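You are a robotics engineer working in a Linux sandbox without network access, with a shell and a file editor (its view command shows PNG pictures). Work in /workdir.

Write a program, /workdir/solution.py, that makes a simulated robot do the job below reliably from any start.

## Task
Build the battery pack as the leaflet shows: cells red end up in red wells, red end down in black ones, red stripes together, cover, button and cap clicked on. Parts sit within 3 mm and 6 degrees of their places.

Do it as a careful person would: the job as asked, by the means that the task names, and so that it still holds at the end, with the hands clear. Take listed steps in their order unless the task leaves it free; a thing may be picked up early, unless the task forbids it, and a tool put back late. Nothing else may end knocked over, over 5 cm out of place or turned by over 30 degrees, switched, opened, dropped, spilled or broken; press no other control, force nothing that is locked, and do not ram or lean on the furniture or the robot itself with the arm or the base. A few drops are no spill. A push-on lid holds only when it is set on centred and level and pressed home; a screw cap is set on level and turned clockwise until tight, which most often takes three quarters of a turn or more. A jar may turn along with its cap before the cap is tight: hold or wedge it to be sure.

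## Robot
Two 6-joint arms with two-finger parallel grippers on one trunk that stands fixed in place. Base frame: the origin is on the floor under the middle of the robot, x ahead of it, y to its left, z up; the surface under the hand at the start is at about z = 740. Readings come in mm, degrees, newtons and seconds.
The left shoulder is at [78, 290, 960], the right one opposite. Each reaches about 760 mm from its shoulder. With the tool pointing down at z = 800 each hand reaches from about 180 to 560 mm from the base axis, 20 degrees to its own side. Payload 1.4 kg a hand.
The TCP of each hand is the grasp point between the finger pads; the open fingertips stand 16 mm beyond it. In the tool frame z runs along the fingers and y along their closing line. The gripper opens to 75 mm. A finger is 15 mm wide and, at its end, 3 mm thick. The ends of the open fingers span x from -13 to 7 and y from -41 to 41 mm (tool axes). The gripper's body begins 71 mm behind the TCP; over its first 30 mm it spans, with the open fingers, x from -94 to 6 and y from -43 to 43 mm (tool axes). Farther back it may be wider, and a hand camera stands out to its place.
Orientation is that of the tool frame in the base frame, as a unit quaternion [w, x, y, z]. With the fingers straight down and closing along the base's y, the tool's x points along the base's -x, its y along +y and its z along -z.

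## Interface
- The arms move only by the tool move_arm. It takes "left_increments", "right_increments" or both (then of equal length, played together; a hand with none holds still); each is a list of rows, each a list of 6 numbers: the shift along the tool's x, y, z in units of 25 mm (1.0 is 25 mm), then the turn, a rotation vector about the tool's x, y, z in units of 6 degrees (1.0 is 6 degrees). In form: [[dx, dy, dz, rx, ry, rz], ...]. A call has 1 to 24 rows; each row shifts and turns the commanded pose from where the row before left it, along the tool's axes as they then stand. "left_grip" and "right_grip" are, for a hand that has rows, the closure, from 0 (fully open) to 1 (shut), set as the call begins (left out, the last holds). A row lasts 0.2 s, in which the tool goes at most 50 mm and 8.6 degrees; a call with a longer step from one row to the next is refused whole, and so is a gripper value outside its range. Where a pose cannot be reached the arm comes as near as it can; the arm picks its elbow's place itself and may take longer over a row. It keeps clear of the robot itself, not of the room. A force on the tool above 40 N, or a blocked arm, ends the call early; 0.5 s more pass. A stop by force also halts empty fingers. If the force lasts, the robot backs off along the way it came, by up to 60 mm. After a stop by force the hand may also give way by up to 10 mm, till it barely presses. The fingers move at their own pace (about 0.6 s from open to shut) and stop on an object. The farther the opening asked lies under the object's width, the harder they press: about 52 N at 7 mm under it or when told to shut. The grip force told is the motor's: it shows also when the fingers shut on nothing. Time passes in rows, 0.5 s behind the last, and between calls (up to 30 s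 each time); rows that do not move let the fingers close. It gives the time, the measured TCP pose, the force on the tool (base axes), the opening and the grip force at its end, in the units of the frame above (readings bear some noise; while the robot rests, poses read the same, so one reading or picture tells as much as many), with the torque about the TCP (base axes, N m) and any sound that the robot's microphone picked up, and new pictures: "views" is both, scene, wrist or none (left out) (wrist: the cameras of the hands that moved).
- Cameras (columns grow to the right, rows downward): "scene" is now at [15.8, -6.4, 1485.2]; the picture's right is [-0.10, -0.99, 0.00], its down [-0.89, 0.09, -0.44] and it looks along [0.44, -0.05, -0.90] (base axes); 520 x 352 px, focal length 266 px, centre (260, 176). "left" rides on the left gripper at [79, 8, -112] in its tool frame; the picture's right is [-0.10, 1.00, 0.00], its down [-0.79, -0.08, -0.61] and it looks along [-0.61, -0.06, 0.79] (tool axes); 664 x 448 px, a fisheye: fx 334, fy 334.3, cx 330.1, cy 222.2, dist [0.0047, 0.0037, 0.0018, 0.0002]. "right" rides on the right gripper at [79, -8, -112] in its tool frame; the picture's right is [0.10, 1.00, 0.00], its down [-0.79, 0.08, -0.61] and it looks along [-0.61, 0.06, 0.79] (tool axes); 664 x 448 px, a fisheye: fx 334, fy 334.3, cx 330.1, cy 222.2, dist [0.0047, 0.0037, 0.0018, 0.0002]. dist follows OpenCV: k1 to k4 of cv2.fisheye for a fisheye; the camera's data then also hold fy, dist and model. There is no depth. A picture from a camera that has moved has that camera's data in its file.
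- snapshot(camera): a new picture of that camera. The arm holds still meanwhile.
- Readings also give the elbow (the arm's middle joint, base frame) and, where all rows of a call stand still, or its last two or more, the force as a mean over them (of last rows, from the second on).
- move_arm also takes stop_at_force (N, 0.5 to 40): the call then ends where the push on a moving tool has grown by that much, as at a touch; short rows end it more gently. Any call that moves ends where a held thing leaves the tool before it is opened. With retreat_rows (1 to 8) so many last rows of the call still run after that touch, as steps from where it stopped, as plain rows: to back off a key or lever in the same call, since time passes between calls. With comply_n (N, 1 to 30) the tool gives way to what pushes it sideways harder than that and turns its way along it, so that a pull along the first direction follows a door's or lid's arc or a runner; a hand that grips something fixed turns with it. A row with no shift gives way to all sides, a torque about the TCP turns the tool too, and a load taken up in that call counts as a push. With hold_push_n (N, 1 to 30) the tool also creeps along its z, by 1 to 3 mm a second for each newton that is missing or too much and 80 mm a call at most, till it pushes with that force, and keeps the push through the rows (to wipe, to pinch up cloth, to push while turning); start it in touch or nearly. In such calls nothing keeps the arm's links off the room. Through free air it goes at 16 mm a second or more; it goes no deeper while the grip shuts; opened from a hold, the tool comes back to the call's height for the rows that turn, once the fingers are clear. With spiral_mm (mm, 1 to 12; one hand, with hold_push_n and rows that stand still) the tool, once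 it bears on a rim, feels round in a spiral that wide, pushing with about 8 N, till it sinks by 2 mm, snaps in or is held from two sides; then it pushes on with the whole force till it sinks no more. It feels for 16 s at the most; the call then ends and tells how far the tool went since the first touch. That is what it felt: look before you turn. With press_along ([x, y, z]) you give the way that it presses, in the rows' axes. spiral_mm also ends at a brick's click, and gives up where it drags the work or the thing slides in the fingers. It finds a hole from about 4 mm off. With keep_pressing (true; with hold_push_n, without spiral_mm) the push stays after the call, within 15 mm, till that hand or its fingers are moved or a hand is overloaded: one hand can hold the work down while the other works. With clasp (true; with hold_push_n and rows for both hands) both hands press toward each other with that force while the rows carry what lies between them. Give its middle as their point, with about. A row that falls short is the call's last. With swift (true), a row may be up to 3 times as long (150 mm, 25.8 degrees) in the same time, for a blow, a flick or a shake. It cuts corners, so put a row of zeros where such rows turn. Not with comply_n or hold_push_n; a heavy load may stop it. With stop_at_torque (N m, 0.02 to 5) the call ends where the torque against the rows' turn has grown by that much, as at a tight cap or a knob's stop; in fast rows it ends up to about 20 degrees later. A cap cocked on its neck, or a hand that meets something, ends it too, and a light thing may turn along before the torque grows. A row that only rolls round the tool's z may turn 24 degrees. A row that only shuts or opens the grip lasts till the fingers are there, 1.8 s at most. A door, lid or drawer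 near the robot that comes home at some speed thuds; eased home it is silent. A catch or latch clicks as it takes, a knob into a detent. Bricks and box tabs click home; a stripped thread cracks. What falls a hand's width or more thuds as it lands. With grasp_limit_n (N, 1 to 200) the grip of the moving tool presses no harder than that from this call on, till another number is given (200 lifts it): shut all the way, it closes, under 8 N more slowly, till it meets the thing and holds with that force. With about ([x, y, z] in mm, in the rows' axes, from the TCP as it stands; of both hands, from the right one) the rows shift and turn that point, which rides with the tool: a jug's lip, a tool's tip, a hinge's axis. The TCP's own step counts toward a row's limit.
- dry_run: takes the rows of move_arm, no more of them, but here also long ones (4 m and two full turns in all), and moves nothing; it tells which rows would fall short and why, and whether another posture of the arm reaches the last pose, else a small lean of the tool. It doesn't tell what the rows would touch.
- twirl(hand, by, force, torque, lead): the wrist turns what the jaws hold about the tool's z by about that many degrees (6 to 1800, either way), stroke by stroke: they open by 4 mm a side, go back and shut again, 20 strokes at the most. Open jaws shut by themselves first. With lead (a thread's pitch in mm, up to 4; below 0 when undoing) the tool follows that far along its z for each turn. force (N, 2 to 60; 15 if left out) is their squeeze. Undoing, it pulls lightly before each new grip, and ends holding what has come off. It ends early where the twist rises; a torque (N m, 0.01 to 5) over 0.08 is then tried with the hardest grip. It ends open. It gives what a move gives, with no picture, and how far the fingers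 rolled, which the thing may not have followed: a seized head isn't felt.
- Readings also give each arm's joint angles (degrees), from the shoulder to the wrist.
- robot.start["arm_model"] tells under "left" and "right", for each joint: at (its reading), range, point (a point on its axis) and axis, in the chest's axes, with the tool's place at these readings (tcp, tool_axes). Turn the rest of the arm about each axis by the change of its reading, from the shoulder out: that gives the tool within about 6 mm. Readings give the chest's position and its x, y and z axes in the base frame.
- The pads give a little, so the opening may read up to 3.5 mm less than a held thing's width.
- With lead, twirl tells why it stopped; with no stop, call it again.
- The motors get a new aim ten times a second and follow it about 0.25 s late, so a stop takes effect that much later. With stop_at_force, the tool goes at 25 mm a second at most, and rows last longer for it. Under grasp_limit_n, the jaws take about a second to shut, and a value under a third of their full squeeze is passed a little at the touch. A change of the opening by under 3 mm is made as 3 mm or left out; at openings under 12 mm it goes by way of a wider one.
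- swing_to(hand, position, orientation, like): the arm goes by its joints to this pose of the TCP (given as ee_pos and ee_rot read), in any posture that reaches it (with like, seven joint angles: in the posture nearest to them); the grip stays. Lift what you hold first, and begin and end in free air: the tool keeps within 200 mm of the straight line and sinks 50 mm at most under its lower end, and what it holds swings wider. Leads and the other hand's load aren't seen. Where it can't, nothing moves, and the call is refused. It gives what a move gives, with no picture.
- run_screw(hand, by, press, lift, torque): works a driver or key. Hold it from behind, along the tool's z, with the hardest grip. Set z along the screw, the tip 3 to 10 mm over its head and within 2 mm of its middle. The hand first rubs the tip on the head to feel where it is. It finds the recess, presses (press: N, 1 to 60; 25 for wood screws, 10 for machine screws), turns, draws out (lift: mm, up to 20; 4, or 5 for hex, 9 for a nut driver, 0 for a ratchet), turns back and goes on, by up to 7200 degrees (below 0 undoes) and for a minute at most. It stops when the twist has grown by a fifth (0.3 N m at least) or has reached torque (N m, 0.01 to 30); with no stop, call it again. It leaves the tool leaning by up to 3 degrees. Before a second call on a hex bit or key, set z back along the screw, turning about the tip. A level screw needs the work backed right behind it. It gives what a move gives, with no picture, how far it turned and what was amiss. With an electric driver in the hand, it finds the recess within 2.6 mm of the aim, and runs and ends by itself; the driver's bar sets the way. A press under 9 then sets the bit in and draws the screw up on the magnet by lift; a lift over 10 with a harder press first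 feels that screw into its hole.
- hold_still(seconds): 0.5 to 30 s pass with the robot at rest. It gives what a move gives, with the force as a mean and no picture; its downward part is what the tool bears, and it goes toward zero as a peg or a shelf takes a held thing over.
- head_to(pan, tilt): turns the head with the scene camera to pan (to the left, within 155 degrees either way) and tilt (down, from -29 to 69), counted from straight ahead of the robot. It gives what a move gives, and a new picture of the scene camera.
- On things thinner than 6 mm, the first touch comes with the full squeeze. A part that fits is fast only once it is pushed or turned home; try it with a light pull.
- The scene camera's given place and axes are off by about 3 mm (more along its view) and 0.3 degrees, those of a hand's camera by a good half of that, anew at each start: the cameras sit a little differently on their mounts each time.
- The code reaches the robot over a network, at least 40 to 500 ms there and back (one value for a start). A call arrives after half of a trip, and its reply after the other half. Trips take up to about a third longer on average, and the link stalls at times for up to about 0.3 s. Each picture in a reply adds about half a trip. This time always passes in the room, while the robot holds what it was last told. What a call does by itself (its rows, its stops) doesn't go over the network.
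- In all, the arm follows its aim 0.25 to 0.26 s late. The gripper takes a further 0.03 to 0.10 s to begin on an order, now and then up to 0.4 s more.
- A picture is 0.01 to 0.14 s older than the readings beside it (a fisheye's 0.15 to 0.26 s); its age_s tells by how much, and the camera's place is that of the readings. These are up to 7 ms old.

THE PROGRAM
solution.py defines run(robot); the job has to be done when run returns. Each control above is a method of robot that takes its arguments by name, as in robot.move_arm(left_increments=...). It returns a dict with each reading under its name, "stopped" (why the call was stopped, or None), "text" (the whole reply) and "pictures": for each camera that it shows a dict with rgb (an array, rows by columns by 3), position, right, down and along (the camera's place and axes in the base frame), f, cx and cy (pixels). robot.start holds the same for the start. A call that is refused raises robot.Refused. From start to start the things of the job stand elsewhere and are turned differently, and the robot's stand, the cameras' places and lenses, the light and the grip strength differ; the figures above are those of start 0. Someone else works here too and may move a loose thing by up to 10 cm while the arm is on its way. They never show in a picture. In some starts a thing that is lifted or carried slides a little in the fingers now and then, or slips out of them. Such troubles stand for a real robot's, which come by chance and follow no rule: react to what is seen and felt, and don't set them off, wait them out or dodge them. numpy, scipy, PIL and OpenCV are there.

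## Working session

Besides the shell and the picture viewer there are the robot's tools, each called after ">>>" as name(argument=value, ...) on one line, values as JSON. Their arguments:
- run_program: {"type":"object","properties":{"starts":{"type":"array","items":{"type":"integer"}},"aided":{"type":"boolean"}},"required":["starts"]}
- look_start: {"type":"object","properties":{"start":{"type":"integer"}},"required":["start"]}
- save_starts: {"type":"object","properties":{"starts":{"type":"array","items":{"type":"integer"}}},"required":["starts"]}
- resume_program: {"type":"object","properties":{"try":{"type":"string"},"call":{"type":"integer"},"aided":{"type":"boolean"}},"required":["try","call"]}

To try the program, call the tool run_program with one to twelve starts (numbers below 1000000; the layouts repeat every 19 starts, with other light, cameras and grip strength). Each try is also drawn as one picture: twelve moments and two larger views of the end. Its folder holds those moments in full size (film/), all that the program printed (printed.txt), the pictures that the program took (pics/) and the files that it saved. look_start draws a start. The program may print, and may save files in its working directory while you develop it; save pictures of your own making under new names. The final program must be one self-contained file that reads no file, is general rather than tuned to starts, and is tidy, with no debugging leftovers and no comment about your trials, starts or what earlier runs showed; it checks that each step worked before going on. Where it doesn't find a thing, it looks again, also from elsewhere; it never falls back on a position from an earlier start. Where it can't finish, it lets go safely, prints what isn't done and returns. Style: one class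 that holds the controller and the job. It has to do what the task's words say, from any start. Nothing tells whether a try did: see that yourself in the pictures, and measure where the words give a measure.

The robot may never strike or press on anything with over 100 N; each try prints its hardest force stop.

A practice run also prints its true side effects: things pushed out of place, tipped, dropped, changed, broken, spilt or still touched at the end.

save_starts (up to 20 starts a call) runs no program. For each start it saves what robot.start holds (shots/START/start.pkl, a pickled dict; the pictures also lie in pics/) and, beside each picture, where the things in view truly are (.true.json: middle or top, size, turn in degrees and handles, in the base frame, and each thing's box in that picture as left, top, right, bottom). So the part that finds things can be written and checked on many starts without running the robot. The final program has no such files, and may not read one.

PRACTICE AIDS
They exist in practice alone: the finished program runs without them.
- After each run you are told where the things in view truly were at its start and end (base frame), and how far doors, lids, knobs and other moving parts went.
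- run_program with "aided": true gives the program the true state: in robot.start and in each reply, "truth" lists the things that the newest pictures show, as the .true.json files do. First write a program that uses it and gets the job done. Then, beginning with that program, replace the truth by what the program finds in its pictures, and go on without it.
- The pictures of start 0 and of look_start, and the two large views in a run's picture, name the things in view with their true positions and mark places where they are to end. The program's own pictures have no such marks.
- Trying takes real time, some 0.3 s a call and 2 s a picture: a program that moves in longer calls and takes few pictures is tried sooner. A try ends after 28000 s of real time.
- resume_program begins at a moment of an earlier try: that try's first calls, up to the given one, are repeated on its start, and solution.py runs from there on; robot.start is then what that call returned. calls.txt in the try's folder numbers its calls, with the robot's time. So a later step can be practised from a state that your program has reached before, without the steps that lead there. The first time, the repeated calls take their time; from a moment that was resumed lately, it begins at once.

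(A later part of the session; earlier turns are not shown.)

```bash
cd /workdir; cat src/k_robot.py
```

```text
# ---------------------------------------------------------------- the controller

UNMODELLED = spread(0.6, 0.6, 0.6, 0.2, 0.2, 0.2)
PARKED = np.array([-25.0, -22, 122, 78, 90, -25])
PADS = (0, 0, TIP - 4)  # where the fingers bear on a part
SPIRAL = np.vstack([apply(turn("z", 60 * np.arange(22)), (1, 0, 0)) * np.linspace(0.6, 2.8, 22)[:, None], np.zeros((2, 3))])
OFFSETS = apply(turn("z", [0, 0, 0, 120, 240, 60, 180, 300]), (1, 0, 0)) * np.c_[[0, 0, 1.3, 1.3, 1.3, 2.3, 2.3, 2.3]]


class Setback(Exception):
    """A step has failed; it may be tried in another way."""


class Stuck(Exception):
    """The job cannot go on."""


class PackBuilder:
    def __init__(self, robot):
        self.robot, self.reading = robot, robot.start
        self.arms = {hand: Record(command=self.read_pose(hand), droop=np.zeros(6), friction=FRICTION, parked=False, held=None,
                                  calibration=UNCALIBRATED, cov=np.diag(CALIBRATION_SIGMA ** 2), sightings=[], nudge=np.eye(4),
                                  mount=inv(self.read_pose(hand)) @ make_view(robot.start["pictures"][hand]).pose,
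                                  gain=np.ones(3, np.float32))
                     for hand in HANDS}
        self.bench, self.fixtures, self.furniture, self.pack, self.loose = None, None, [], [], []
        self.attempt, self.barred = None, []  # the hand and tool pose that are being tried, and those that have failed
        self.focus = None  # where a missing part is sought first
        self.clicked = False

    # ------------------------------------------------------------ readings

    def order(self, control, **arguments):
        """Calls one of the robot's controls, keeps its readings and listens for a click."""
        reply = getattr(self.robot, control)(**arguments)
        self.clicked |= any(sound in str(reply.get("heard")) for sound in ("snap", "click"))
        self.reading = reply if "clock" in reply else self.reading
        return reply

    def read_pose(self, hand):
        w, *vector = self.reading[hand + "_ee_rot"]
        return pose(self.reading[hand + "_ee_pos"], Rotation.from_quat([*vector, w]).as_matrix())

    def joints(self, hand):
        return joints_for(hand, self.read_pose(hand))

    def opening(self, hand):
        return max(0.0, self.reading[hand + "_width"])

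    def tool(self, hand):
        """The true pose of the tool."""
        return true_tool(hand, self.arms[hand].calibration, self.joints(hand)) @ self.arms[hand].nudge

    def joints_to(self, hand, tool):
        return readings_for(hand, self.arms[hand].calibration, tool @ inv(self.arms[hand].nudge))

    def things(self, *but):
        return [t for t in self.furniture + self.pack + self.loose if t not in but]

    def obstacles(self, *but):
        return self.things(*but) + [self.fixtures]

    # ------------------------------------------------------------ moving

    def play(self, commands, opening=None, look=False):
        """Sends joint angles, one set for each row, to one hand or both. Tells whether all rows ran."""
        rows = {}
        for hand, joints in commands.items():
            last, rows[hand] = self.arms[hand].command, []
            for T in tool_at(hand, joints):
                for step in line_between(last, T, 48, 8.3):
                    rows[hand].append((twist_between(np.eye(4), inv(last) @ step) / np.repeat([25, 6], 3), step))
                    last = step
        count = max(map(len, rows.values())) + 2 * look
        for first in range(0, count, 24):
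            arguments = {"views": "wrist" if look and first + 24 >= count else "none"}
            for hand, all_rows in rows.items():
                some = (all_rows + [(np.zeros(6), all_rows[-1][1])] * count)[first:min(first + 24, count)]
                arguments[hand + "_increments"] = [row.round(6).tolist() for row, _ in some]
                self.arms[hand].command = some[-1][1]
                if opening is not None:
                    arguments[hand + "_grip"] = float(np.clip(1 - opening / 75, 0, 1))
            if self.order("move_arm", **arguments)["stopped"]:
                for hand in commands:
                    self.focus = self.tool(hand)[:3, 3]
                    self.anchor(hand)
                return False
        return True

    def anchor(self, hand):
        """Makes the arm's present pose its commanded one."""
        self.arms[hand].command = self.read_pose(hand)
        try:
            self.order("swing_to", hand=hand, position=self.reading[hand + "_ee_pos"],
                       orientation=self.reading[hand + "_ee_rot"], like=self.reading[hand + "_joint angles"])
        except self.robot.Refused:
            pass

    def follow(self, hand, joints, opening=None, look=False):
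        """Leads the joints through the given angles, each ahead of its droop and friction, and learns both."""
        arm = self.arms[hand]
        leads = [np.clip((joints_for(hand, arm.command) - arm.droop - self.joints(hand)) / arm.friction, -1, 1)]
        for change in np.diff(np.vstack([self.joints(hand), joints]), axis=0):
            leads.append(np.clip(leads[-1] + change / 0.08, -1, 1))
        arm.parked = False
        done = self.play({hand: joints + arm.droop + arm.friction * leads[1:]}, opening, look)
        miss, error = self.read_pose(hand)[:3, 3] - tool_at(hand, joints[-1])[:3, 3], joints[-1] - self.joints(hand)
        if done and length(miss) < 7 and miss[2] < 2.5:
            arm.droop = np.clip(arm.droop + 0.12 * error, -0.8, 0.8)
            arm.friction = np.clip(arm.friction + 0.05 * error * leads[-1], 0.4 * FRICTION, 2 * FRICTION)
        return done

    def glide(self, hand, *tools, step=8, opening=None, look=False):
        """Moves the tool in straight lines through the given poses."""
        poses = [line_between(a, b, step, step / 2) for a, b in zip((self.tool(hand), *tools), tools)]
        return self.follow(hand, self.joints_to(hand, np.vstack(poses)), opening, look)

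    def push(self, hand, forces, tool=None):
        """Bears on what the fingers touch with one force for each row, by commanding the soft joints beyond it."""
        q = self.joints(hand) if tool is None else self.joints_to(hand, tool)
        frames = joint_frames(hand, q)
        beyond = np.degrees(torques(hand, frames, apply(frames[-1], PADS), forces) / STIFFNESS)
        self.play({hand: q + self.arms[hand].droop + beyond})

    def set_jaws(self, hand, opening):
        self.play({hand: joints_for(hand, self.arms[hand].command)[None]}, opening)

    def travel(self, hand, joints, opening=None, look=False):
        """Goes through free air to the given joint angles, with the other arm out of the way. An empty hand keeps high."""
        arm, other = self.arms[hand], HANDS[hand == "left"]
        if not self.arms[other].parked and joints is not PARKED:
            self.park(other)
        width = max(self.opening(hand), opening or 0)
        cloud = np.vstack([hand_cloud(width), *([part_cloud(arm.held.model, arm.held.in_tool)] if arm.held else [])])
        lowest = self.bench.pose[2, 3] + (0 if arm.held else 95)
        for _ in range(3):
            path = find_path(hand, arm.calibration, self.joints(hand), joints, cloud, width, self.obstacles(), lowest)
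            if self.follow(hand, paced(path), opening, look):
                if length(tool_at(hand, joints)[:3, 3] - self.read_pose(hand)[:3, 3]) < 12:
                    return True
                self.anchor(hand)
            if arm.held:
                self.look(hand)
        return False

    def go_to(self, hand, tool, opening=None):
        """Travels to a tool pose and looks."""
        if not self.travel(hand, self.joints_to(hand, tool), opening, look=True):
            raise Setback("the arm did not get there")
        return self.look(hand)

    def park(self, hand):
        self.travel(hand, PARKED)
        self.arms[hand].parked = True

    # ------------------------------------------------------------ looking

    def picture(self, hand):
        pictures = self.reading["pictures"]
        return pictures.pop(hand) if hand in pictures else self.order("snapshot", camera=hand)["pictures"][hand]

    def find_mount(self, hand, picture):
        """The fingers in the picture tell how the camera sits on the hand."""
        arm, (*fingers, palm) = self.arms[hand], hand_things(np.eye(4), self.opening(hand))
        cov = spread(0.9, 0.9, 3, 0.03, 0.03, 0.03, axes=arm.mount)
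        fit = fit_camera(make_view(picture, arm.mount), fingers, [palm], cov, reaches=(10, 6, 3))
        arm.mount = fit.pose if fit.support > 0.5 else arm.mount

    def look(self, hand):
        """A picture of the hand's camera. It tells the camera's true pose, and how a part lies in the fingers."""
        arm, q = self.arms[hand], self.joints(hand)
        self.feel_grip(hand)
        view = make_view(self.picture(hand), self.tool(hand) @ arm.mount)
        view.blockers, view.gain = hand_things(self.tool(hand), self.opening(hand)), arm.gain
        if arm.held:
            self.see_grip(hand, view)
        view = from_elsewhere(view, true_tool(hand, arm.calibration, q) @ arm.mount)
        motion = camera_motion(hand, arm.calibration, q, arm.mount)
        marks, strain = [self.bench, *self.pack], length(arm.command[:3, 3] - self.read_pose(hand)[:3, 3])
        unmodelled = UNMODELLED * max(1, strain / 6) ** 2
        fit = find_camera(view, marks, self.things(*marks), motion @ arm.cov @ motion.T + unmodelled)
        if fit.support > 0.55 and fit.count > 30:
            weight = np.linalg.inv(np.linalg.inv(fit.information + 1e-6 * np.eye(6)) + unmodelled)
            arm.sightings.append(Record(q=q, camera=fit.pose, weight=weight))
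            arm.calibration, arm.cov = calibrate(hand, arm.calibration, arm.sightings, arm.mount)
            view = from_elsewhere(view, fit.pose)
        arm.nudge = inv(true_tool(hand, arm.calibration, q)) @ view.pose @ inv(arm.mount)
        balance(view, self.things())
        arm.gain = view.gain
        return view

    def feel_grip(self, hand):
        """The jaws close further when a part slips out."""
        held = self.arms[hand].held
        if held and self.opening(hand) < held.grasp.width - 4.5:
            self.arms[hand].held = None
            raise Setback(f"the {held.model.name} slipped out")

    def see_grip(self, hand, view):
        """Measures the held part's pose in the fingers: near to how it was gripped, unless the picture clearly says otherwise."""
        held, tool, others = self.arms[hand].held, self.tool(hand), self.things()
        lever = apply(tool @ held.in_tool, held.model.middle) - apply(tool, PADS)
        fit, slid = None, False
        for start, scale in ((held.gripped, 0.6), (held.in_tool, 1.5), (held.in_tool, 4)):
            cov = spread(scale, 0.3 * scale, 0.8 * scale, 0.6 * scale, 2.2 * scale, 0.6 * scale, axes=tool, lever=lever)
            trial = fit_things([thing(held.model, tool @ start)], [view], others, cov, True, (4, 3, 2))
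            if fit is None or trial.support > fit.support + 0.07:
                fit, slid = trial, fit is not None
            if fit.support > 0.72:
                break
        if held.grasp.width < 4.5 and fit.support < 0.6 and presence(thing(held.model, fit.pose), view, others) < 0.4:
            self.arms[hand].held = None
            raise Setback(f"the {held.model.name} is not in the fingers")
        if fit.support > 0.45:
            held.in_tool = moved(held.in_tool, twist_between(held.in_tool, inv(tool) @ fit.pose) * (1 if slid else 0.6))
            held.gripped = held.in_tool if slid else held.gripped
        view.blockers.append(thing(held.model, tool @ held.in_tool))

    def refit(self, part, views, cov):
        """Measures a part's pose anew. Tells whether the pictures show it there."""
        others = self.things(part)
        fit = fit_things([part], views, others, cov, True, (4, 3, 2))
        shares = [share for share in (presence(thing(part.model, fit.pose), view, others) for view in views) if share >= 0]
        share = np.mean(shares or 0.6)
        shown = share > 0.55 and fit.support > (0.5 if share < 0.8 else 0.4)
        part.pose = fit.pose if shown else part.pose
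        return shown

    def look_at(self, point, distance=300, hands=HANDS, unlike=()):
        """A picture of a point from where a hand gets easily, and not from where the given views were taken."""
        options = []
        for hand in hands:
            tools, cost = viewpoints(hand, self.arms[hand].mount, point, distance)
            q, eyes = self.joints_to(hand, tools), apply(tools, self.arms[hand].mount[:3, 3])
            cost = cost + np.maximum(0, -SIDE[hand] * point[1] / 40) + 2 * self.arms[hand].parked
            for view in unlike:
                cost += 12 * np.exp(-(angle_between(eyes - point, view.pose[:3, 3] - point) / 20) ** 2)
            options += [(cost[k], hand, tools[k], q[k]) for k in np.flatnonzero((range_left(q) > 4) & (body_room(hand, q, 0) > 12))]
        for _, hand, tool, q in sorted(options, key=lambda option: option[0]):
            if clearance(tool, hand_cloud(0), self.obstacles()) > 25 and self.travel(hand, q, opening=0, look=True):
                return self.look(hand)
        return None

    # ------------------------------------------------------------ finding

    def find_furniture(self):
        """With both arms aside, the head camera finds the bench and the leaflet."""
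        for hand in HANDS:
            self.find_mount(hand, self.reading["pictures"].pop(hand))
        self.play({hand: np.linspace(self.joints(hand), PARKED, 9)[1:] for hand in HANDS})
        for hand in HANDS:
            self.anchor(hand)
            self.arms[hand].parked = True
        for pan, tilt in ((0, 62), (15, 55), (-15, 55), (0, 68), (0, 45)):
            view = make_view(self.order("head_to", pan=pan, tilt=tilt)["pictures"]["scene"])
            fit = find_bench(view, 740 + BOARD_HEIGHT)
            if fit.support > 0.6:
                break
        else:
            raise Stuck("the bench is not to be seen")
        self.bench, self.fixtures, self.focus = thing(BENCH, fit.pose), thing(FIXTURES, fit.pose), fit.pose[:3, 3]
        self.pack = [thing(TRAY, fit.pose, seat=TRAY_SEAT, way_round=np.eye(4))]
        self.furniture = [self.bench, thing(LEAFLET, find_leaflet(view, fit.pose).pose),
                          *(thing(shape, fit.pose) for shape in (GROUND, STAND, SURROUNDINGS))]

    def missing(self):
        """The models of the parts whose whereabouts are not known."""
        wanted = [seat.part for seat in SEATS]
        for t in self.pack[1:] + self.loose + [arm.held for arm in self.arms.values() if arm.held]:
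            wanted.remove(t.model)
        return wanted

    def gone(self, views, within=330):
        """The loose parts that the views show to be no longer where they were."""
        def shares(part):
            near = [view for view in views if length(view.pose[:3, 3] - part.pose[:3, 3]) < within]
            return [share for share in (presence(part, view, self.things(part)) for view in near) if share >= 0]

        return [part for part in self.loose if np.mean(shares(part) or 1) < 0.45]

    def search(self, views):
        """Forgets the parts that are gone and looks in the views for the missing ones, the large ones first."""
        gone = self.gone(views, 450)
        self.loose = [part for part in self.loose if part not in gone]
        for group, any_rest in (((COVER, CIRCUIT), False), ((COVER, CIRCUIT, CRADLE, CELL), False),
                                (None, False), (None, False), (None, True)):
            wanted = [shape for shape in self.missing() if group is None or shape in group]
            self.loose += find_parts(wanted, views, self.things(), self.bench.pose, any_rest) if wanted else []

    def search_near(self, point):
        views = []
        while self.missing() and len(views) < 4:
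            view = self.look_at(point * (1, 1, 0) + UP * self.bench.pose[2, 3], unlike=views)
            if view is None:
                break
            views.append(view)
            if len(views) > 1:
                self.search(views)

    def search_everywhere(self):
        """Pictures of the whole bench, each half by the hand on its side."""
        spots = ((70, -70), (110, -170), (280, -170), (430, -130), (380, 50), (230, 60), (60, 60))
        views = [self.look_at(apply(self.bench.pose, (-SIDE[hand] * x, y, 0)), hands=[hand]) for hand in HANDS for x, y in spots]
        self.search([view for view in views if view])
```

```bash
cd /workdir; cat src/h_plan.py
```

```text
# ---------------------------------------------------------------- ways to hold the parts

TIP = FINGER_SECTIONS[0][0]
FRONT_CORNER = shift(-FINGER_SECTIONS[0][1], 0, -TIP)  # the tool, seen from the fingertips' corner on the camera's side
LEANS = range(-45, 46, 15)
BACK_OFF = 50  # the fingers come and go in a straight line from this far back
THIN, SKEWS = 3, np.array([0, 16, -16, 32, -32])  # the jaws may meet a thin wall askew: it turns as they shut


def grip(T, width, cost, gap):
    """A grasp; held is the tool's pose in the part. A part that rests with `up` on top is met at another pose, and rocks."""
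    return Record(held=T, met=T, rocked=T, up=np.zeros(3), width=width, opening=min(width + gap, 75), cost=cost)


def pinches(site, width, bite, leans=LEANS, cost=0.0, gap=14):
    """Grasps that close along the site's y and come down its z, or lean; the tips end `bite` below the site."""
    grasps = []
    for lean in leans:
        beyond = (bite - 6 * abs(np.sin(np.radians(lean)))) / np.cos(np.radians(lean)) if abs(lean) < 40 else bite - 2.5
        grasps += [grip(site @ turn("y", lean) @ POINTING_DOWN @ turn("z", flip) @ shift(z=beyond - TIP),
                        width, cost + (lean / 30) ** 2, gap) for flip in (0, 180)]
    return grasps


def all_round(middle, long, width, high, bite, cost=1.0):
    """Grasps across the width of a box, at its sides and its corners."""
    grasps = []
    for quarter, (a, b) in enumerate([(long, high), (high, long)] * 2):
        x, z, side = max(a / 2 - bite, 0), max(b / 2 - bite, 0), middle @ turn("y", 90 * quarter)
        grasps += pinches(side @ shift(z=z), width, bite, (-30, 0, 30), cost)
        grasps += pinches(side @ shift(x, 0, z) @ turn("y", 45), width, bite / 1.4, (-10, 0, 10), cost + 1)
    return grasps


def all_ways(middle, size, bite):
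    """Grasps of a box across each of its widths that the jaws can span."""
    axes = ((turn("z", 90), (1, 0, 2)), (np.eye(4), (0, 1, 2)), (turn("x", 90), (0, 2, 1)))
    return [grasp for frame, order in axes if size[order[1]] < 62
            for grasp in all_round(middle @ frame, *np.take(size, order), bite)]


def rocking_pinches(rim, width, bite, leans, heel, cost):
    """Pinches of a level wall at its rim by a hand that slants down to it. As the jaws shut, the part rocks up on its heel."""
    grasps = []
    for slant in (15, 30):
        span = (width + bite * np.sin(np.radians(slant))) / np.cos(np.radians(slant))
        for grasp in pinches(rim @ shift(z=-bite / 2), width, bite / 2, leans, cost + slant / 30, span - width + 11):
            local, grasp.up = inv(rim) @ grasp.held @ shift(3.5), rim[:3, 1]
            grasp.met = rim @ shift(y=-width / 2) @ turn("x", -slant) @ shift(y=span / 2) @ local
            grasp.held = rim @ local @ shift(z=0.1 * slant)
            grasp.rocked = rim @ pose(heel) @ turn("x", -slant) @ inv(rim @ pose(heel)) @ grasp.held
            grasps += [grasp] * int(local[2, 0] < 0.01)
    return grasps


def lying_cover_grasps():
    """On its side the cover is too wide for the jaws. They take a wall at the open end, or what lies beside the window."""
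    grasps = []
    for side in (np.eye(4), turn("z", 180)):
        ends = [(x, 2, 26, 1, *spot) for x in (59, -59) for spot in ((20, -14, 11.7), (30, -5, 15), (45, 5, 18))]
        ends += [(-42.75 * side[0, 0], 34.5, 16, -1, *spot) for spot in ((25, -7, 75.5), (35, -5, 70.5), (45, 0, 68))]
        for x, width, gap, inward, lean, y, z in ends:
            corner = side @ shift(x, y, z) @ turn("x", 90 - inward * lean) @ turn("z", 90 * inward)
            grasps.append(grip(corner @ FRONT_CORNER, width, 1.5, gap))
        grasps += rocking_pinches(side @ shift(-11 * side[0, 0], 21.5, 81), 14, 8, (-30, -15, 0, 15, 30), (0, -50, -81), 1)
        grasps += rocking_pinches(side @ shift(0, 27.5, 0) @ turn("y", 180), 2, 14, (-40, -20, 0, 20, 40), (0, -56, -81), 2)
    return grasps


def well_pinches():
    """Grasps of the cradle with one finger outside an end and one in a middle well, as deep as it fits."""
    return [grip(shift(31.3, y, 24.6 - depth) @ turn("z", side) @ shift(-ahead) @ turn("y", -lean) @ POINTING_DOWN @ FRONT_CORNER,
                 49.7, cost, 11)
            for y in (-PITCH / 2, PITCH / 2) for side in (-90, 90)
            for lean, depth, ahead, cost in ((-6, 3, 8.1, 10), (0, 4.2, 7.9, 8), (10, 6, 6.6, 5), (20, 6.6, 5, 4), (30, 6.6, 3.4, 5))]


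def describe(part, name, symmetry, grasps, usual=(), odd=(), lookalikes=()):
    """Adds what the finder and the planner know of a part. Its rests are upright, the usual others, and odd ones."""
    part.name, part.grasps, part.turns = name, grasps, turn("z", np.arange(symmetry) * 360 / symmetry)
    part.rests, part.odd_rests, part.lookalikes = [np.eye(4), *usual], list(odd), [np.eye(4), *lookalikes]
    part.skews = SKEWS[:1 + 4 * any(grasp.width < THIN for grasp in grasps)]


FLIPPED, SIDES, ENDS = turn("x", 180), turn("x", np.array([90, -90])), turn("y", np.array([90, -90]))
describe(CRADLE, "cradle", 2, [g for x in (0, -21.5, 21.5) for g in pinches(shift(x, 0, 19.5), 48, 5, cost=abs(x) / 40)]
         + well_pinches() + all_ways(shift(z=12.3), (112, 48, 24.6), 6), odd=(FLIPPED, SIDES[0], ENDS[0]))
describe(CELL, "cell", 24, [g for end in (shift(z=59.5), shift(z=5.5) @ FLIPPED) for g in pinches(end, 18, 5.5, range(0, 31, 15))]
         + [g for end in (shift(z=57), shift(z=8) @ FLIPPED) for g in pinches(end, 18, 4.5, (45, 55))]
         + pinches(shift(z=32.5) @ ENDS[0], 18, 4.5, (-30, -15, 0, 15, 30), 1)
         + pinches(shift(z=32.5) @ SIDES[0], 65, 4.5, (0,), 3), usual=(FLIPPED, SIDES[0]))
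describe(CARRIER, "contact carrier", 1, [g for x in (0, 22) for g in pinches(shift(x, 0, 6.5), 47.6, 4, cost=x / 40)]
         + [g for x, y in PINS for s in (1, -1) for a in range(0, 180, 30)
            for g in pinches(shift(x, s * y, 20.5) @ turn("z", a), 5.2, 5, (-30, 0, 30), 5)]
         + all_round(shift(z=5.3), 112, 47.6, 10.7, 4.5), odd=(FLIPPED, *SIDES, *ENDS))
for bar, bar_name in ((NARROW_BAR, "narrow bus bar"), (WIDE_BAR, "wide bus bar")):
    describe(bar, bar_name, 2, pinches(shift(z=8), 1.2, 4.5), lookalikes=[turn("z", 90)] * (bar is WIDE_BAR))
describe(CIRCUIT, "circuit board", 1, [g for a in (0, 90) for g in pinches(shift(-11, 0, 11.5) @ turn("z", a), 25.3, 5.5)],
         odd=(FLIPPED,))
describe(COVER, "cover", 1, [g for x in (0, -25, 25) for g in pinches(shift(x, 0, 68), 57, 10, cost=abs(x) / 40, gap=18)]
         + all_round(shift(z=40.5), 120, 57, 81, 13) + lying_cover_grasps(), usual=SIDES, odd=(FLIPPED, *ENDS),
         lookalikes=[shift(z=81) @ FLIPPED])
describe(BUTTON, "button", 2, pinches(shift(z=11.5), 23.9, 4) + pinches(shift(z=11.5) @ turn("z", 90), 16.1, 4)
         + all_ways(shift(z=7.7), (16.1, 23.9, 15.5), 4), odd=(SIDES[0],))
describe(CAP, "cap", 4, pinches(shift(z=9), 34, 3.7) + all_ways(shift(z=6.3), (34, 34, 12.7), 4), odd=(SIDES[0],))


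def seat(part, base, x=0.0, y=0.0, z=0.0, rise=15.0, drop=0.0, aside=0.0, press=None, flipped=False):
    """A part's place in the pack and what it sits on.

    The seat's mouth lies `rise` above that place, and the part is let go `drop` above it. It comes down to the
    mouth `aside` along the pack, clear of the posts. A part that clicks on is pressed at the point `press`.
    """
    return Record(part=part, base=base, place=shift(x, y, z + 65 * flipped) @ turn("x", 180 * flipped), rise=rise, drop=drop,
                  aside=aside, press=press)


TRAY_SEAT = seat(TRAY, None)
SEATS = [seat(CRADLE, TRAY, z=2.9, rise=11.3),
         *(seat(CELL, CRADLE, x, y, 4.8, rise=22.7, drop=13, flipped=not red) for x, y, red in WELLS),
         seat(CARRIER, CRADLE, z=61.6, rise=8.2),
         *(seat(bar, CARRIER, x, z=72.3, rise=2.6, aside=aside)
           for bar, (x, _), aside in zip((NARROW_BAR, WIDE_BAR, WIDE_BAR), POCKETS, (-4, 4, -4))),
         seat(CIRCUIT, CARRIER, z=86.3, rise=4),
         seat(COVER, TRAY, z=15.2, rise=76, press=(14, 0, 81)),
         seat(BUTTON, COVER, 42.4, z=97.2, rise=5, press=(0, 0, 15.5)),
         seat(CAP, COVER, -11, z=96.7, rise=10, press=(0, 0, 12.7))]


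# ---------------------------------------------------------------- choosing hands, grasps and stops

STOP_COST = 7.0
LIFT, HOVER = 25.0, 14.0  # how far a part is lifted from its rest, and held over the mouth of its seat


def free_spots(bench, things, radius, count=12):
    """Well spread places on the board with most room round them."""
    half = np.divide(BOARD_SIZE, 2) - 0.75 * radius - 8
    grid = np.stack(np.meshgrid(np.arange(-half[0], half[0], 12), np.arange(-half[1], half[1], 12)), -1).reshape(-1, 2)
    points = apply(bench, np.c_[grid + BOARD_MIDDLE, np.zeros(len(grid))])
    others = [t for t in things if t.model not in FLOORS]
    room = distance_to(points + 10 * UP, others, radius + 60) - radius
    room -= np.maximum(0, abs(points[:, 1]) - 250) / 4 + abs(points[:, 0] - 370) / 30
    spots = []
    while len(spots) < count and room.max() > -0.3 * radius - 5:
        spots.append(points[room.argmax()])
        room[length(points - spots[-1]) < 60] = -np.inf
    return spots


def resting_places(shape, spots):
    """The ways to set a part down at some spots, with how unwelcome each is."""
    places, costs = [], []
    for k, rest in enumerate(shape.rests + shape.odd_rests):
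        corners = apply(rest, shape.corners)
        low, size = corners.min(0), np.ptp(corners, axis=0)
        upright = abs(rest[2, 2]) > 0.9
        for yaw in range(0, 360 // len(shape.turns) if upright else 360, 20):
            places += [pose(spot) @ turn("z", yaw) @ pose(-low - size * (0.5, 0.5, 0)) @ rest for spot in spots]
            costs += [0.5 * size[2] / size[:2].min() + 2 * (k >= len(shape.rests)) + 6 * (shape is CELL and not upright)] * len(spots)
    return np.reshape(places, (-1, 4, 4)), np.array(costs)


def posture_cost(hand, calibration, tools, opening, rise):
    """How awkward it is to come to tool poses in a straight line, and to rise from them; infinite out of reach."""
    stages = np.stack([tools, tools @ shift(z=-BACK_OFF), pose(np.multiply.outer(rise, UP)) @ tools])
    q = joints_for(hand, inv(shoulder_error(hand, calibration)) @ stages) - calibration[6:12]
    left, room = range_left(q).min(0), np.full(len(tools), -np.inf)
    fine = left > 3
    room[fine] = body_room(hand, readings_for(hand, calibration, stages[:, fine]), np.broadcast_to(opening, len(tools))[fine]).min(0)
    cost = 3 * np.exp(-left / 5) + ((q[0, :, 4] - 90) / 45) ** 2 + (q[0, :, 5] / 110) ** 2
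    return np.where(room > -8, cost + 8 * np.exp(-room.clip(-8) / 7), np.inf)


def crowding_cost(tools, opening, things, least):
    """How near the open hand comes to things on its straight way to tool poses; infinite where it would touch."""
    floor = [t for t in things if t.model in FLOORS]
    stages, cloud = tools[:, None] @ shift(z=-np.array([0, 15, BACK_OFF])), hand_cloud(opening)
    room = clearance(stages, cloud, [t for t in things if t.model not in FLOORS], 14).min(1)
    floor_room = clearance(tools, cloud, floor, 14)
    return np.where((room > least) & (floor_room > 0), 8 * np.exp(-(room - least) / 3) + 2 * np.exp(-floor_room / 2), np.inf)


def barred_cost(hand, tools, barred):
    """Tool poses near those that have failed are shunned."""
    return sum(6.0 * (length(twist_between(tools, tool) / [15, 15, 15, 12, 12, 12]) < 1)
               for name, tool in barred if name == hand and len(tools))


def askew(tools, skew):
    """Tool poses turned about the upright line through the fingertips."""
    tips = tools @ shift(z=TIP - 3)
    return moved(tips, np.multiply.outer(skew, np.eye(6)[5])) @ shift(z=3 - TIP)


def stages(grasp, rest, skew=0):
    """The tool's poses at a resting part, with the jaws open and with them shut."""
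    rocks = rest[2, :3] @ grasp.up > 0.7
    return askew(rest @ np.array([grasp.met, grasp.rocked] if rocks else [grasp.held] * 2), skew)


def plan_moves(part, lift, goal, things, bench, calibrations, barred):
    """The cheapest chain of moves that brings a loose part to its seat, or None.

    Each move names a hand, a grasp and the part's pose as it is taken and as it is let go; between two moves the
    part rests on the board. Costs for each place (0 the start, 1 the seat, then the stops), way round, hand and
    grasp are spread by value iteration, and the room at a place is only checked once a chain uses it. barred lists
    tool poses that have failed.
    """
    shape, grasps = part.model, part.model.grasps
    held, met, up, own, openings = (np.array([getattr(g, name) for g in grasps])
                                    for name in ("held", "met", "up", "cost", "opening"))
    thin = np.array([g.width < THIN and g.met is g.held for g in grasps])
    turns, skews = np.tile(shape.turns, (len(shape.skews), 1, 1)), shape.skews.repeat(len(shape.turns))
    stops, stop_costs = resting_places(shape, free_spots(bench, things, np.hypot(*shape.high[:2])))
    start = part.pose @ turn("z", (shape is CELL) * heading(part.pose[2]))
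    places = np.vstack([[start, goal.pose], stops])
    rises = np.r_[lift, goal.rise + HOVER, np.full(len(stops), LIFT)]
    costs = np.full((len(places), len(turns), 2, len(grasps)), np.inf)
    outline = np.array([[apply(T, hand_cloud(g.opening)[OUTLINE, :3]) for g, T in zip(grasps, some)] for some in (held, met)])
    checked = np.zeros((len(places), len(grasps)), bool)

    def tools_at(place, way, grasp):
        rests = places[place] @ turns[way]
        rocks = (rests[:, 2, :3] * up[grasp]).sum(-1) > 0.7
        return askew(rests @ np.where(rocks[:, None, None], met[grasp], held[grasp]), skews[way])

    def weigh(some):
        ups = (places[some, None] @ turns)[..., 2, :]
        lowest = (np.einsum("ptc,kgnc->kptgn", ups[..., :3], outline) - hand_cloud(0)[OUTLINE, 3]).min(-1).max(0) + ups[..., 3:]
        place, way, grasp = np.nonzero((lowest > bench[2, 3] - BOARD_HEIGHT * (some < 2)[:, None, None])
                                       & ((skews == 0)[:, None] | (some == 0)[:, None, None] & thin))
        tools = tools_at(some[place], way, grasp)
        for h, hand in enumerate(HANDS):
            cost = posture_cost(hand, calibrations[hand], tools, openings[grasp], rises[some[place]])
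            cost += own[grasp] / 2 + abs(skews[way]) / 8 + barred_cost(hand, tools, barred)
            costs[some[place], way, h, grasp] = cost

    def check(place, grasp):
        ways, checked[place, grasp] = np.flatnonzero(np.isfinite(costs[place, :, :, grasp]).any(1)), True
        if len(ways):
            tools = tools_at(place, ways, grasp)
            opening, least = (grasps[grasp].width + 8, -1) if place == 1 else (grasps[grasp].opening, 1.5)
            poses = tools @ inv(held[grasp]) if place == 0 else places[place]
            room = clearance(poses, part_cloud(shape, np.eye(4)), [t for t in things if t.model not in FLOORS])
            cramped = room < (10 if place > 1 else np.where(skews[ways] == 0, -np.inf, 3))
            costs[place, ways, :, grasp] += np.where(cramped, np.inf, crowding_cost(tools, opening, things, least))[:, None]

    def cheapest():
        best, to_go, chains = costs.min(1), np.r_[np.inf, 0, np.full(len(stops), np.inf)], []
        for _ in range(4):
            holding = best + to_go[:, None, None]
            taking = (best + holding.min(0)).reshape(len(places), -1)
            chains.append((holding.argmin(0), taking.argmin(1), taking[0].min()))
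            to_go = np.r_[np.inf, np.inf, taking[2:].min(1) + STOP_COST + stop_costs]
        count = int(np.argmin([total for _, _, total in chains]))
        place, chain = 0, []
        for target, choice, _ in chains[count::-1]:
            h, grasp = divmod(choice[place], len(grasps))
            chain.append((place, target[h, grasp], h, grasp))
            place = target[h, grasp]
        return chain, chains[count][2]

    weigh(np.arange(2))
    with_stops = False
    while True:
        chain, total = cheapest()
        fresh = {(place, grasp) for *ends, _, grasp in chain for place in ends if not checked[place, grasp]}
        if np.isfinite(total) and fresh:
            for entry in fresh:
                check(*entry)
        elif total > STOP_COST + 3 and len(stops) and not with_stops:
            with_stops = True
            for some in np.array_split(np.arange(2, len(places)), 1 + costs.size // 30000):
                weigh(some)
        else:
            break
    moves = []
    for first, last, h, grasp in chain if np.isfinite(total) else ():
        taken, left = costs[[first, last], :, h, grasp].argmin(1)
        moves.append(Record(hand=HANDS[h], grasp=grasps[grasp], seats=last == 1, cost=total, skew=skews[taken],
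                            lift=rises[first], taken=places[first] @ turns[taken], left=places[last] @ turns[left]))
    return moves or None
```

```bash
cd /workdir; cat src/c_parts.py; cat dev/log.py; cat dev/full.py; cat lg.sh; cat rv.py
```

```text
# ---------------------------------------------------------------- the things on the bench
# A part's frame has its origin in the middle of its foot and x along the pack, with the red end at -x.

BOARD, TABLE, OAK, PAPER = (215, 195, 150), (118, 93, 68), (186, 146, 95), (225, 218, 200)
SLATE, BLACK, WHITE, WELL, DARK = (80, 85, 92), (57, 57, 56), (232, 228, 208), (122, 108, 104), (20, 20, 20)
RED, GREEN, LACQUER, STRIPE, TEAL = (215, 78, 64), (100, 150, 93), (62, 132, 77), (225, 92, 78), (50, 90, 90)
COPPER, YELLOW, ORANGE, STEEL, LABEL = (155, 88, 44), (215, 175, 45), (238, 128, 50), (175, 175, 175), (200, 175, 115)
TAB = (130, 55, 30)

BOARD_SIZE, BOARD_MIDDLE, BOARD_HEIGHT = (800, 290), (0, -30), 12
RACK_HOLES = [(-240 + 50 * i, -75 + 27 * j) for i in range(-2, 3) for j in (-1, 1)]
PITCH = 21.5
WELLS = [(PITCH * i, PITCH * j / 2, i % 2 == 0) for j in (1, -1) for i in range(2, -3, -1)]  # x, y, whether it is red
PINS = ((-32.2, -21), (52.5, 21))
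POCKETS = ((-43, 16.1), (-10.75, 37.5), (32.25, 37.5))  # x of each bus bar, and its length

GROUND = model([prism(rect(1200, 785, at=(60, 162)), -50, -BOARD_HEIGHT, TABLE)], step=1000)
BENCH = model([prism(rect(*BOARD_SIZE, at=BOARD_MIDDLE), -BOARD_HEIGHT, 0, BOARD),
               prism(rect(140.3, 76.1, 10.6), 0, 6.8, OAK, [prism(rect(122, 57.8, 3), 0.2, 6.81, DARK)]),
               prism(rect(236, 88, at=(-240, -75)), 0, 17.8, OAK,
                     [prism(disc(19.8, at, 12), 0.5, 17.81, (100, 75, 45)) for at in RACK_HOLES])], step=5)
FIXTURES = model([*BENCH.solids[1:], prism(rect(112, 49, at=(165, -115)), 0, 9, OAK)], step=1000)
LEAFLET = model([prism(rect(297, 420, at=(148.5, 0)), -3, 0, PAPER, frame=turn("y", -60))], step=8)
SURROUNDINGS = model([prism(rect(100, 2000, at=(720, 0)), -50, 900, STEEL),  # the walls to the right and behind
                      prism(rect(2000, 100, at=(0, 610)), -50, 900, STEEL),
                      loft(np.c_[disc(216, (542, 138), 10), np.full(10, -12)],  # a heap of cloth
                           np.c_[disc(130, (545, 135), 10), np.full(10, 120)], TEAL)], step=1000)
STAND = model([prism(rect(3000, 3000), -50, -BOARD_HEIGHT - 0.5, STEEL)], step=1000)
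FLOORS = (GROUND, BENCH, STAND)
TRAY = model([prism(rect(119.5, 55.2, 3.8), 0, 14.2, SLATE, [prism(rect(112.1, 47.7, 2), 3.3, 14.21, SLATE)]),
              *side_patches(rect(12.3, 9.4, at=(-49.8, 9.5)), 27.6, RED)])
CRADLE = model([prism(rect(112.3, 48.1, 4), 0, 24.6, WHITE,
                      [prism(disc(18.3, (x, y)), 3, 24.61, WELL) for x, y, _ in WELLS]),
                *(mark for x, _, red in WELLS[:5]
                  for mark in side_patches(rect(16, 8.5, at=(x, 20.2)), 24.05, RED if red else BLACK))])
CELL = model([prism(disc(18), 0, 58, GREEN), prism(disc(18), 58, 65, RED), patch(disc(7.2, sides=12), 65, STEEL, True),
              patch(disc(14, sides=12), 0, STEEL, True, turn("x", 180))], step=1.3)
CARRIER = model([prism(rect(112, 47.6, 3.3), 0, 10.7, BLACK),
                 prism(rect(107, 42.3), 10.7, 13.3, BLACK,
                       [prism(rect(size + 2.8, 39.3, at=(x, 0)), 10.6, 13.31, BLACK) for x, size in POCKETS]),
                 patch(rect(2, 35.6, at=(-55, 0)), 13.3, RED), *side_patches(rect(12.3, 10.6, at=(-46, 5.4)), 23.8, RED),
                 *(patch(disc(8.5, (x, y), 12), 10.7, STEEL) for x, y, _ in WELLS),
                 *(prism(disc(5.2, (x, s * y), 8), 10.7, 24.7, BLACK) for x, y in PINS for s in (-1, 1)),
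                 *(prism(disc(3, at, 6), 24.7, 28.7, BLACK) for at in PINS)])
NARROW_BAR, WIDE_BAR = (model([prism(rect(size, 36.4), 0, 0.6, COPPER, shiny=True),
                               prism(rect(13.7, 1.2), 0.6, 12.6, TAB, shiny=True)], step=1.3) for size in (16.1, 37.5))
CIRCUIT = model([prism(rect(111.8, 48.9), 0, 1.2, LACQUER, [prism(disc(3.8, at, 10), -0.01, 1.21, DARK) for at in PINS], True),
                 prism(rect(25.3, 25.4, at=(-11, 0)), 1.2, 17.4, BLACK), patch(rect(10.2, 38.3, at=(-48.8, 0)), 1.2, STRIPE),
                 *(patch(rect(20.2, 1.8, at=(-11, y)), 17.4, LABEL) for y in (-9, -3, 3, 9)),
                 *(prism(rect(a, b, at=(x, y)), 1.2, 1.7, BLACK) for a, b, x, y in (
                     (6, 12, -35, 4), (10, 10, 16, 8), (8, 6, 16, -10), (8, 6, 32, -9), (12, 4, 34, 9), (4, 14, 45, 0)))])
COVER = model([prism(rect(120.1, 57, 4), 0, 79, SLATE, [prism(rect(116, 53), -0.01, 79.01, DARK)]),
               prism(rect(120, 56.8), 79, 81, SLATE, [prism(rect(29, 29, at=(-11, 0)), 78.99, 81.01, DARK)]),
               *(prism(rect(77.4, 5.8, at=(-17.1, y)), 81, 85.6, BLACK) for y in (-23, 23)),
               prism(rect(21.6, 30.9, 3, (42.4, 0)), 81, 86, BLACK, [prism(rect(17.1, 24.7, 1, (42.4, 0)), 80.9, 86.01, BLACK)]),
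               *side_patches(rect(12.3, 78.2, at=(-50.1, 39.1)), 28.5, RED),
               *side_patches(rect(62, 15.3, at=(8, 41.6)), 28.5, LABEL)])
CAP = model([prism(rect(34, 34, 3.3), 0, 12.7, YELLOW)], step=1.3)
BUTTON = model([prism(rect(16.1, 23.9, 2.2), 0, 15.5, ORANGE)], step=1.0)

# The hand, in the tool frame. A finger's sections: z, front and back in x, thickness.
FINGER_SECTIONS = ((15.1, 6.2, -5.9, 2.7), (-11.4, 6.1, -25.8, 7.5), (-50.5, 6.2, -48.1, 23.6), (-66, 6.2, -56, 23.6))


def finger(side):
    cuts = [np.array([(front, 0, z), (front, side * thick, z), (back, side * thick, z), (back, 0, z)])
            for z, front, back, thick in FINGER_SECTIONS]
    return model([loft(a, b, BLACK) for a, b in zip(cuts, cuts[1:])], step=1.0)


FINGERS = {side: finger(side) for side in (-1, 1)}
PALM = model([prism(rect(110, 140, at=(-44, 0)), -130, -61, BLACK)], step=100)


def thing(shape, T, **facts):
    return Record(model=shape, pose=T, **facts)


def hand_things(tool, opening):
    return [thing(FINGERS[s], tool @ shift(y=s * opening / 2)) for s in (-1, 1)] + [thing(PALM, tool)]




# ======== development harness ========
import pickle as _pk, time as _tm, traceback as _tb, io as _io, glob as _gl, os as _os
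np.set_printoptions(suppress=True,precision=1,linewidth=220)
_MODELS={k:v for k,v in list(globals().items()) if isinstance(v,Record) and hasattr(v,'solids')}
_MODELS.update({'F%d'%k:v for k,v in FINGERS.items()}); _MODELS['TRAY_SEAT']=TRAY_SEAT
_MODELS.update({'S%d'%k:v for k,v in enumerate(SEATS)})
_NAME={id(v):k for k,v in _MODELS.items()}
class _P(_pk.Pickler):
    def persistent_id(s,o): return _NAME.get(id(o)) if isinstance(o,Record) else None
    def reducer_override(s,o): return (__import__('types').SimpleNamespace,(),vars(o)) if isinstance(o,Record) else NotImplemented
class _U(_pk.Unpickler):
    def persistent_load(s,k): return _MODELS[k]
    def find_class(s,m,n): return Record if n=='SimpleNamespace' else super().find_class(m,n)
def _dump(o,f,mode='wb'):
    with open(f,mode) as h: _P(h).dump(o)
class _Robot:
    def __init__(s,r,n=0): s.r,s.n,s.start,s.Refused,s.last,s.truth=r,n,r.start,r.Refused,r.start,{}
    def __getattr__(s,name):
        def f(**k):
            out=getattr(s.r,name)(**k); s.n+=1
            if 'clock' in out: s.last=out
            if out.get('stopped'): _log('STOPPED',name,out['stopped'],'|',repr(out['text'][:200]))
            if out.get('heard'): _log('SOUND',out['heard'])
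            if 'truth' in out: s.truth=out['truth']
            return out
        return f
_LOG=None; _R=None
def _log(*a):
    print('%d %.0fs'%(_R.n,_R.last['clock']),*a,file=_LOG,flush=True)
def _instrument(b):
    G=globals(); fits=[]; last=[None]; pres=[np.nan]
    def wrap(name,after=None,before=None):
        if not hasattr(b,name): return
        f=getattr(b,name)
        def g(*a,**k):
            c=before(*a,**k) if before else None
            r=f(*a,**k)
            if after: after(r,c,*a,**k)
            return r
        setattr(b,name,g)
    def spy(name,then):
        f=G[name]
        def g(*a,**k):
            r=f(*a,**k); then(r,*a); return r
        G[name]=g
    spy('find_camera',lambda r,*a:fits.append(r)); spy('fit_things',lambda r,*a:last.__setitem__(0,r)); spy('presence',lambda r,*a:pres.__setitem__(0,r))
    def said(s,*a): Exception.__init__(s,*a); _log('SETBACK',*a)
    Setback.__init__=said; Stuck.__init__=said
    def snap(view,tag,things):
        _dump(dict(n=view.n,hand=view.hand,tag=tag,view=Record(**{**vars(view),'rgb':int(view.rgb[::7,::7].sum())}),things=[thing(t.model,t.pose) for t in things],truth=_R.truth),'looks.pkl','ab')
    def look_after(v,c,hand):
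        v.n,v.hand=_R.n,hand; arm=b.arms[hand]; f=fits[-1]; msg=''
        if arm.held: msg='held %.2f %s%s'%(last[0].support,twist_between(inv(arm.held.grasp.held),arm.held.in_tool),' SLID' if arm.held.gripped is arm.held.in_tool else '')
        _log('  look',hand[0],'%.2f/%d'%(f.support,f.count),'jump',twist_between(c[0],b.tool(hand))[:3],msg); snap(v,'look',b.things())
    look=b.look
    def guarded(hand):
        pic=b.reading['pictures'].get(hand); T=b.tool(hand); held=b.arms[hand].held
        try: return look(hand)
        except Setback:
            if pic:
                v=make_view(pic,T@b.arms[hand].mount); v.n,v.hand,v.blockers,v.gain=_R.n,hand,hand_things(T,b.opening(hand))+[thing(held.model,T@held.in_tool)],b.arms[hand].gain; snap(v,'lost',b.things())
            raise
    b.look=guarded
    wrap('look',look_after,lambda hand:(b.tool(hand),_tm.process_time()))
    def refit_after(r,c,part,views,cov,*a):
        view=views[-1]
        _log('  refit',_NAME[id(part.model)],'%.2f/%d/%.2f'%(last[0].support,last[0].count,pres[0]),twist_between(c@pose(part.model.middle),last[0].pose@pose(part.model.middle)),'' if r else 'NOT SHOWN')
        snap(view,'refit',b.things(part)+[thing(part.model,last[0].pose)])
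    wrap('refit',refit_after,lambda part,*a:part.pose)
    def force(hand): return np.array(b.reading[hand+'_ft_force']).round().astype(int)
    wrap('glide',lambda r,c,hand,*tools,**k:_log('  glide miss',twist_between(tools[-1],b.tool(hand))[:3],'F',force(hand)))
    wrap('push',lambda r,c,hand,f,*a,**k:_log('  push %.0f N moved'%length(f).max(),twist_between(c,b.tool(hand)),'F',force(hand)) if length(f).max()>0 else None,lambda hand,*a,**k:b.tool(hand))
    def lower_after(r,c,hand,seat,*a):
        T=b.tool(hand)@b.arms[hand].held.in_tool; _log(' lower',r,'height %.1f'%b.height_over(hand,seat),'off',apply(inv(b.pack[0].pose),apply(T,seat.part.middle))[:2]-apply(seat.place,seat.part.middle)[:2])
    wrap('lower',lower_after)
    def play_after(r,c,commands,*a,**k):
        for h,q in commands.items(): _dump(dict(n=_R.n,hand=h,q0=c[h],rows=q,q1=b.joints(h),held=b.arms[h].held is not None),'plays.pkl','ab')
    wrap('play',play_after,lambda commands,*a,**k:{h:b.joints(h) for h in commands})
    wrap('set_jaws',lambda r,c,hand,o:_log('  jaws %.1f -> %.1f, %.0f N'%(o,b.reading[hand+'_width'],b.reading[hand+'_finger_force'])))
    wrap('travel',lambda r,c,hand,*a,**k:_log('  TRAVEL FAILED',hand) if not r else None)
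    wrap('take',None,lambda part,m:_log('TAKE',part.model.name,m.hand,'grasp',part.model.grasps.index(m.grasp),'w',m.grasp.width,'skew',m.skew,'seats',m.seats,'cost %.1f'%m.cost,apply(inv(b.bench.pose),part.pose[:3,3])))
    wrap('set_down',None,lambda hand,left:_log('SET DOWN',apply(inv(b.bench.pose),left[:3,3]),left[2,:3]))
    wrap('press_on',None,lambda part:_log('PRESS ON'))
    def sits_after(r,c,part,view):
        m=pose(part.model.middle); _log(' sits',r,twist_between(b.place_of(part.seat)@part.way_round@m,part.pose@m),'pack',np.array([presence(t,view,b.things(t)) for t in b.pack])*100//1)
    wrap('sits',sits_after)
    wrap('insert',None,lambda seat,m:_log('INSERT',SEATS.index(seat)))
    wrap('search',lambda r,c,*a:_log('search: missing',[m.name for m in b.missing()],'cpu %.0f'%(_tm.process_time()-c)),lambda *a:_tm.process_time())
    def save(seat):
        _dump(dict(n=_R.n,**{k:v for k,v in vars(b).items() if not callable(v) and k not in ('robot','reading')}),'state%d.pkl'%SEATS.index(seat))
        _log('== seat',SEATS.index(seat),seat.part.name)
    wrap('install',None,save)
def _begin(robot,state=None):
    global _LOG,_R
    _LOG=open('log.txt','w'); S=_U(open(state,'rb')).load() if state else None
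    _R=_Robot(robot,S['n'] if S else 0)
    if S:
        b=PackBuilder.__new__(PackBuilder); b.robot,b.reading=_R,robot.start; vars(b).update(S)
    else: b=PackBuilder(_R)
    _instrument(b); return b
def _report(b):
    _log('END with',len(b.pack)-1,'parts, cpu %.0f'%_tm.process_time()); print('END with',len(b.pack)-1)
def run(robot):
    b=_begin(robot)
    try: b.build()
    except Exception: _log(_tb.format_exc()); print(_tb.format_exc()[-600:])
    _report(b)
#!/bin/bash
# lg.sh RUN START [from-seat] : main events
f=$(ls -d runs/$(printf %03d $1)_start$2)/log.txt
sed -n "/== seat ${3:-0} /,\$p" $f | grep -E "TAKE|sits|PRESS|SLID|lower|push|press|SOUND|SETB|STOP|SET D|search|NOT|FAIL|END|Error|jaws 0" | cut -c1-170 | sed 's/  */ /g'
# viewing a run's looks: rv.py RUN n[:model][,scale] ...
from lib import *
exec(open('/workdir/dev/log.py').read())
from PIL import Image
def stream(f):
    out=[]
    with open(f,'rb') as h:
        while True:
            try: out.append(_U(h).load())
            except EOFError: return out
def rundir(r): return glob.glob(f'/workdir/runs/{r}*' if '_' not in r else f'/workdir/runs/{r.split("_")[0].zfill(3)}_start{r.split("_")[1]}')[0]
def looks(r):
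    d=rundir(r); L={}
    for l in stream(d+'/looks.pkl'): L[l['n']]=l
    return d,L
def get(d,L,n):
    l=L[n]; v=l['view']; files=[f for f in sorted(glob.glob(d+'/pics/*.png'),key=lambda f:int(f.split('/')[-1].split('_')[0])) if 'scene' not in f and '/000_' not in f]; k=sorted(L).index(n)
    if isinstance(v.rgb,np.ndarray): return Record(**vars(v)),l['things']
    for f in files[k:]+files[:k][::-1]:
        rgb=np.array(Image.open(f).convert('RGB'))
        if v.rgb is None or int(rgb[::7,::7].sum())==v.rgb: v.rgb=rgb; return Record(**vars(v)),l['things']
if __name__=='__main__':
    d,L=looks(sys.argv[1]); ims=[]; sc=float(_os.environ.get('SC',2.2)); size=(int(_os.environ.get('W',620)),int(_os.environ.get('H',500)))
    for a in sys.argv[2:]:
        n=int(a.rstrip('r')); v,things=get(d,L,n); hand=v.blockers[:3]; held=v.blockers[3:]; v.blockers=hand
        parts=held+[t for t in things if hasattr(t.model,'name') or t.model is TRAY]
        tool=hand[2].pose; at=apply(tool,(0,0,float(_os.environ.get('Z',35))))
        ims.append(overlay(v,[] if a.endswith('r') else parts,[t for t in things if t not in parts],sc=sc,size=size if sc>1 else None,at=at,lab=a))
    tile(ims,min(len(ims),int(_os.environ.get('C',3))))
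```

```bash
cd /workdir; ./lg.sh 16 11 12 | tail -60; echo ======; ./lg.sh 16 18 16 | tail -50
```

```text
198 552s TAKE narrow bus bar right grasp 4 w 1.2 skew 0 seats True cost 7.3 [194.2 -45. -0.2]
202 562s jaws 0.0 -> 0.6, 51 N
206 574s lower False height 3.2 off [-3.8 -1.8]
207 580s push 4 N moved [-0.4 -3.6 -3.2 0.1 0.9 -0.4] F [-6 -4 1]
208 581s lower True height 0.5 off [-0.4 0.6]
212 590s sits False [ 0.9 0.6 2.1 0.1 -6. -0.5] pack [nan nan nan nan nan nan nan nan nan nan nan nan 91.]
212 590s SETBACK the narrow bus bar does not sit in its place
212 590s SETBACK no narrow bus bar can be taken
212 590s SETBACK no narrow bus bar can be taken
212 590s SETBACK no narrow bus bar can be taken
212 590s SETBACK no narrow bus bar can be taken
212 590s SETBACK no narrow bus bar can be taken
212 590s SETBACK no narrow bus bar can be taken
212 590s SETBACK no narrow bus bar can be taken
212 590s SETBACK no narrow bus bar can be taken
212 590s SETBACK no narrow bus bar can be taken
212 590s SETBACK no narrow bus bar can be taken
212 590s SETBACK no narrow bus bar can be taken
212 590s SETBACK the narrow bus bar could not be put in its place
213 604s END with 12 parts, cpu 135
======
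232 682s TAKE cover left grasp 109 w 14 skew 0 seats False cost 12.7 [342.4 108.9 28.9]
237 697s jaws 0.0 -> 13.2, 52 N
238 699s SET DOWN [ -42.1 -117.1 0. ] [0. 0. 1.]
243 713s TAKE cover left grasp 7 w 57 skew 0 seats True cost 1.8 [ -40.8 -115.5 0.8]
247 722s jaws 0.0 -> 56.4, 51 N
256 754s lower True height 1.6 off [-0.8 0.5]
257 758s push 15 N moved [-0.1 0.6 -0.2 -0. 0.3 0.2] F [-2 2 3]
258 761s SOUND snap
258 761s push 24 N moved [ 1.2 1.5 -0.7 -0.2 0. 0.2] F [3 0 1]
261 766s TAKE button right grasp 2 w 23.9 skew 0 seats True cost 4.5 [428. -33.7 -11.6]
263 774s SETBACK the cap is not where it was
265 782s search: missing [] cpu 1
265 782s TAKE button right grasp 2 w 23.9 skew 0 seats True cost 4.5 [427.1 -33.5 -11.7]
266 786s SETBACK the cap is not where it was
268 794s search: missing [] cpu 1
268 794s TAKE button right grasp 2 w 23.9 skew 0 seats True cost 4.5 [427.3 -33.5 -11.7]
269 799s SETBACK the cap is not where it was
271 806s search: missing [] cpu 1
271 806s TAKE button right grasp 11 w 23.9 skew 0 seats True cost 4.5 [427.2 -33.5 -11.7]
272 811s SETBACK the cap is not where it was
274 818s search: missing [] cpu 1
274 818s TAKE button right grasp 2 w 23.9 skew 0 seats True cost 4.5 [427.5 -33.5 -11.6]
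275 823s SETBACK the cap is not where it was
277 831s search: missing [] cpu 1
277 831s TAKE button right grasp 2 w 23.9 skew 0 seats True cost 4.5 [427.5 -33.7 -11.5]
278 836s SETBACK the cap is not where it was
280 843s search: missing [] cpu 1
280 843s TAKE button right grasp 2 w 23.9 skew 0 seats True cost 4.5 [427.4 -33.6 -11.6]
281 848s SETBACK the cap is not where it was
283 855s search: missing [] cpu 1
283 855s TAKE button right grasp 2 w 23.9 skew 0 seats True cost 4.5 [427.1 -33.7 -11.9]
284 860s SETBACK the cap is not where it was
286 867s search: missing [] cpu 1
286 867s TAKE button right grasp 11 w 23.9 skew 0 seats True cost 4.5 [426.9 -33.5 -12. ]
287 872s SETBACK the cap is not where it was
289 879s search: missing [] cpu 1
289 879s TAKE button right grasp 2 w 23.9 skew 0 seats True cost 4.5 [427. -33.5 -11.9]
290 884s SETBACK the cap is not where it was
292 892s search: missing [] cpu 1
292 892s TAKE button right grasp 11 w 23.9 skew 0 seats True cost 4.5 [427.1 -33.6 -11.8]
293 897s SETBACK the cap is not where it was
295 904s search: missing [] cpu 1
295 904s TAKE button right grasp 2 w 23.9 skew 0 seats True cost 4.5 [427.4 -33.8 -11.6]
296 909s SETBACK the cap is not where it was
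296 909s SETBACK the button could not be put in its place
297 912s END with 17 parts, cpu 175
```

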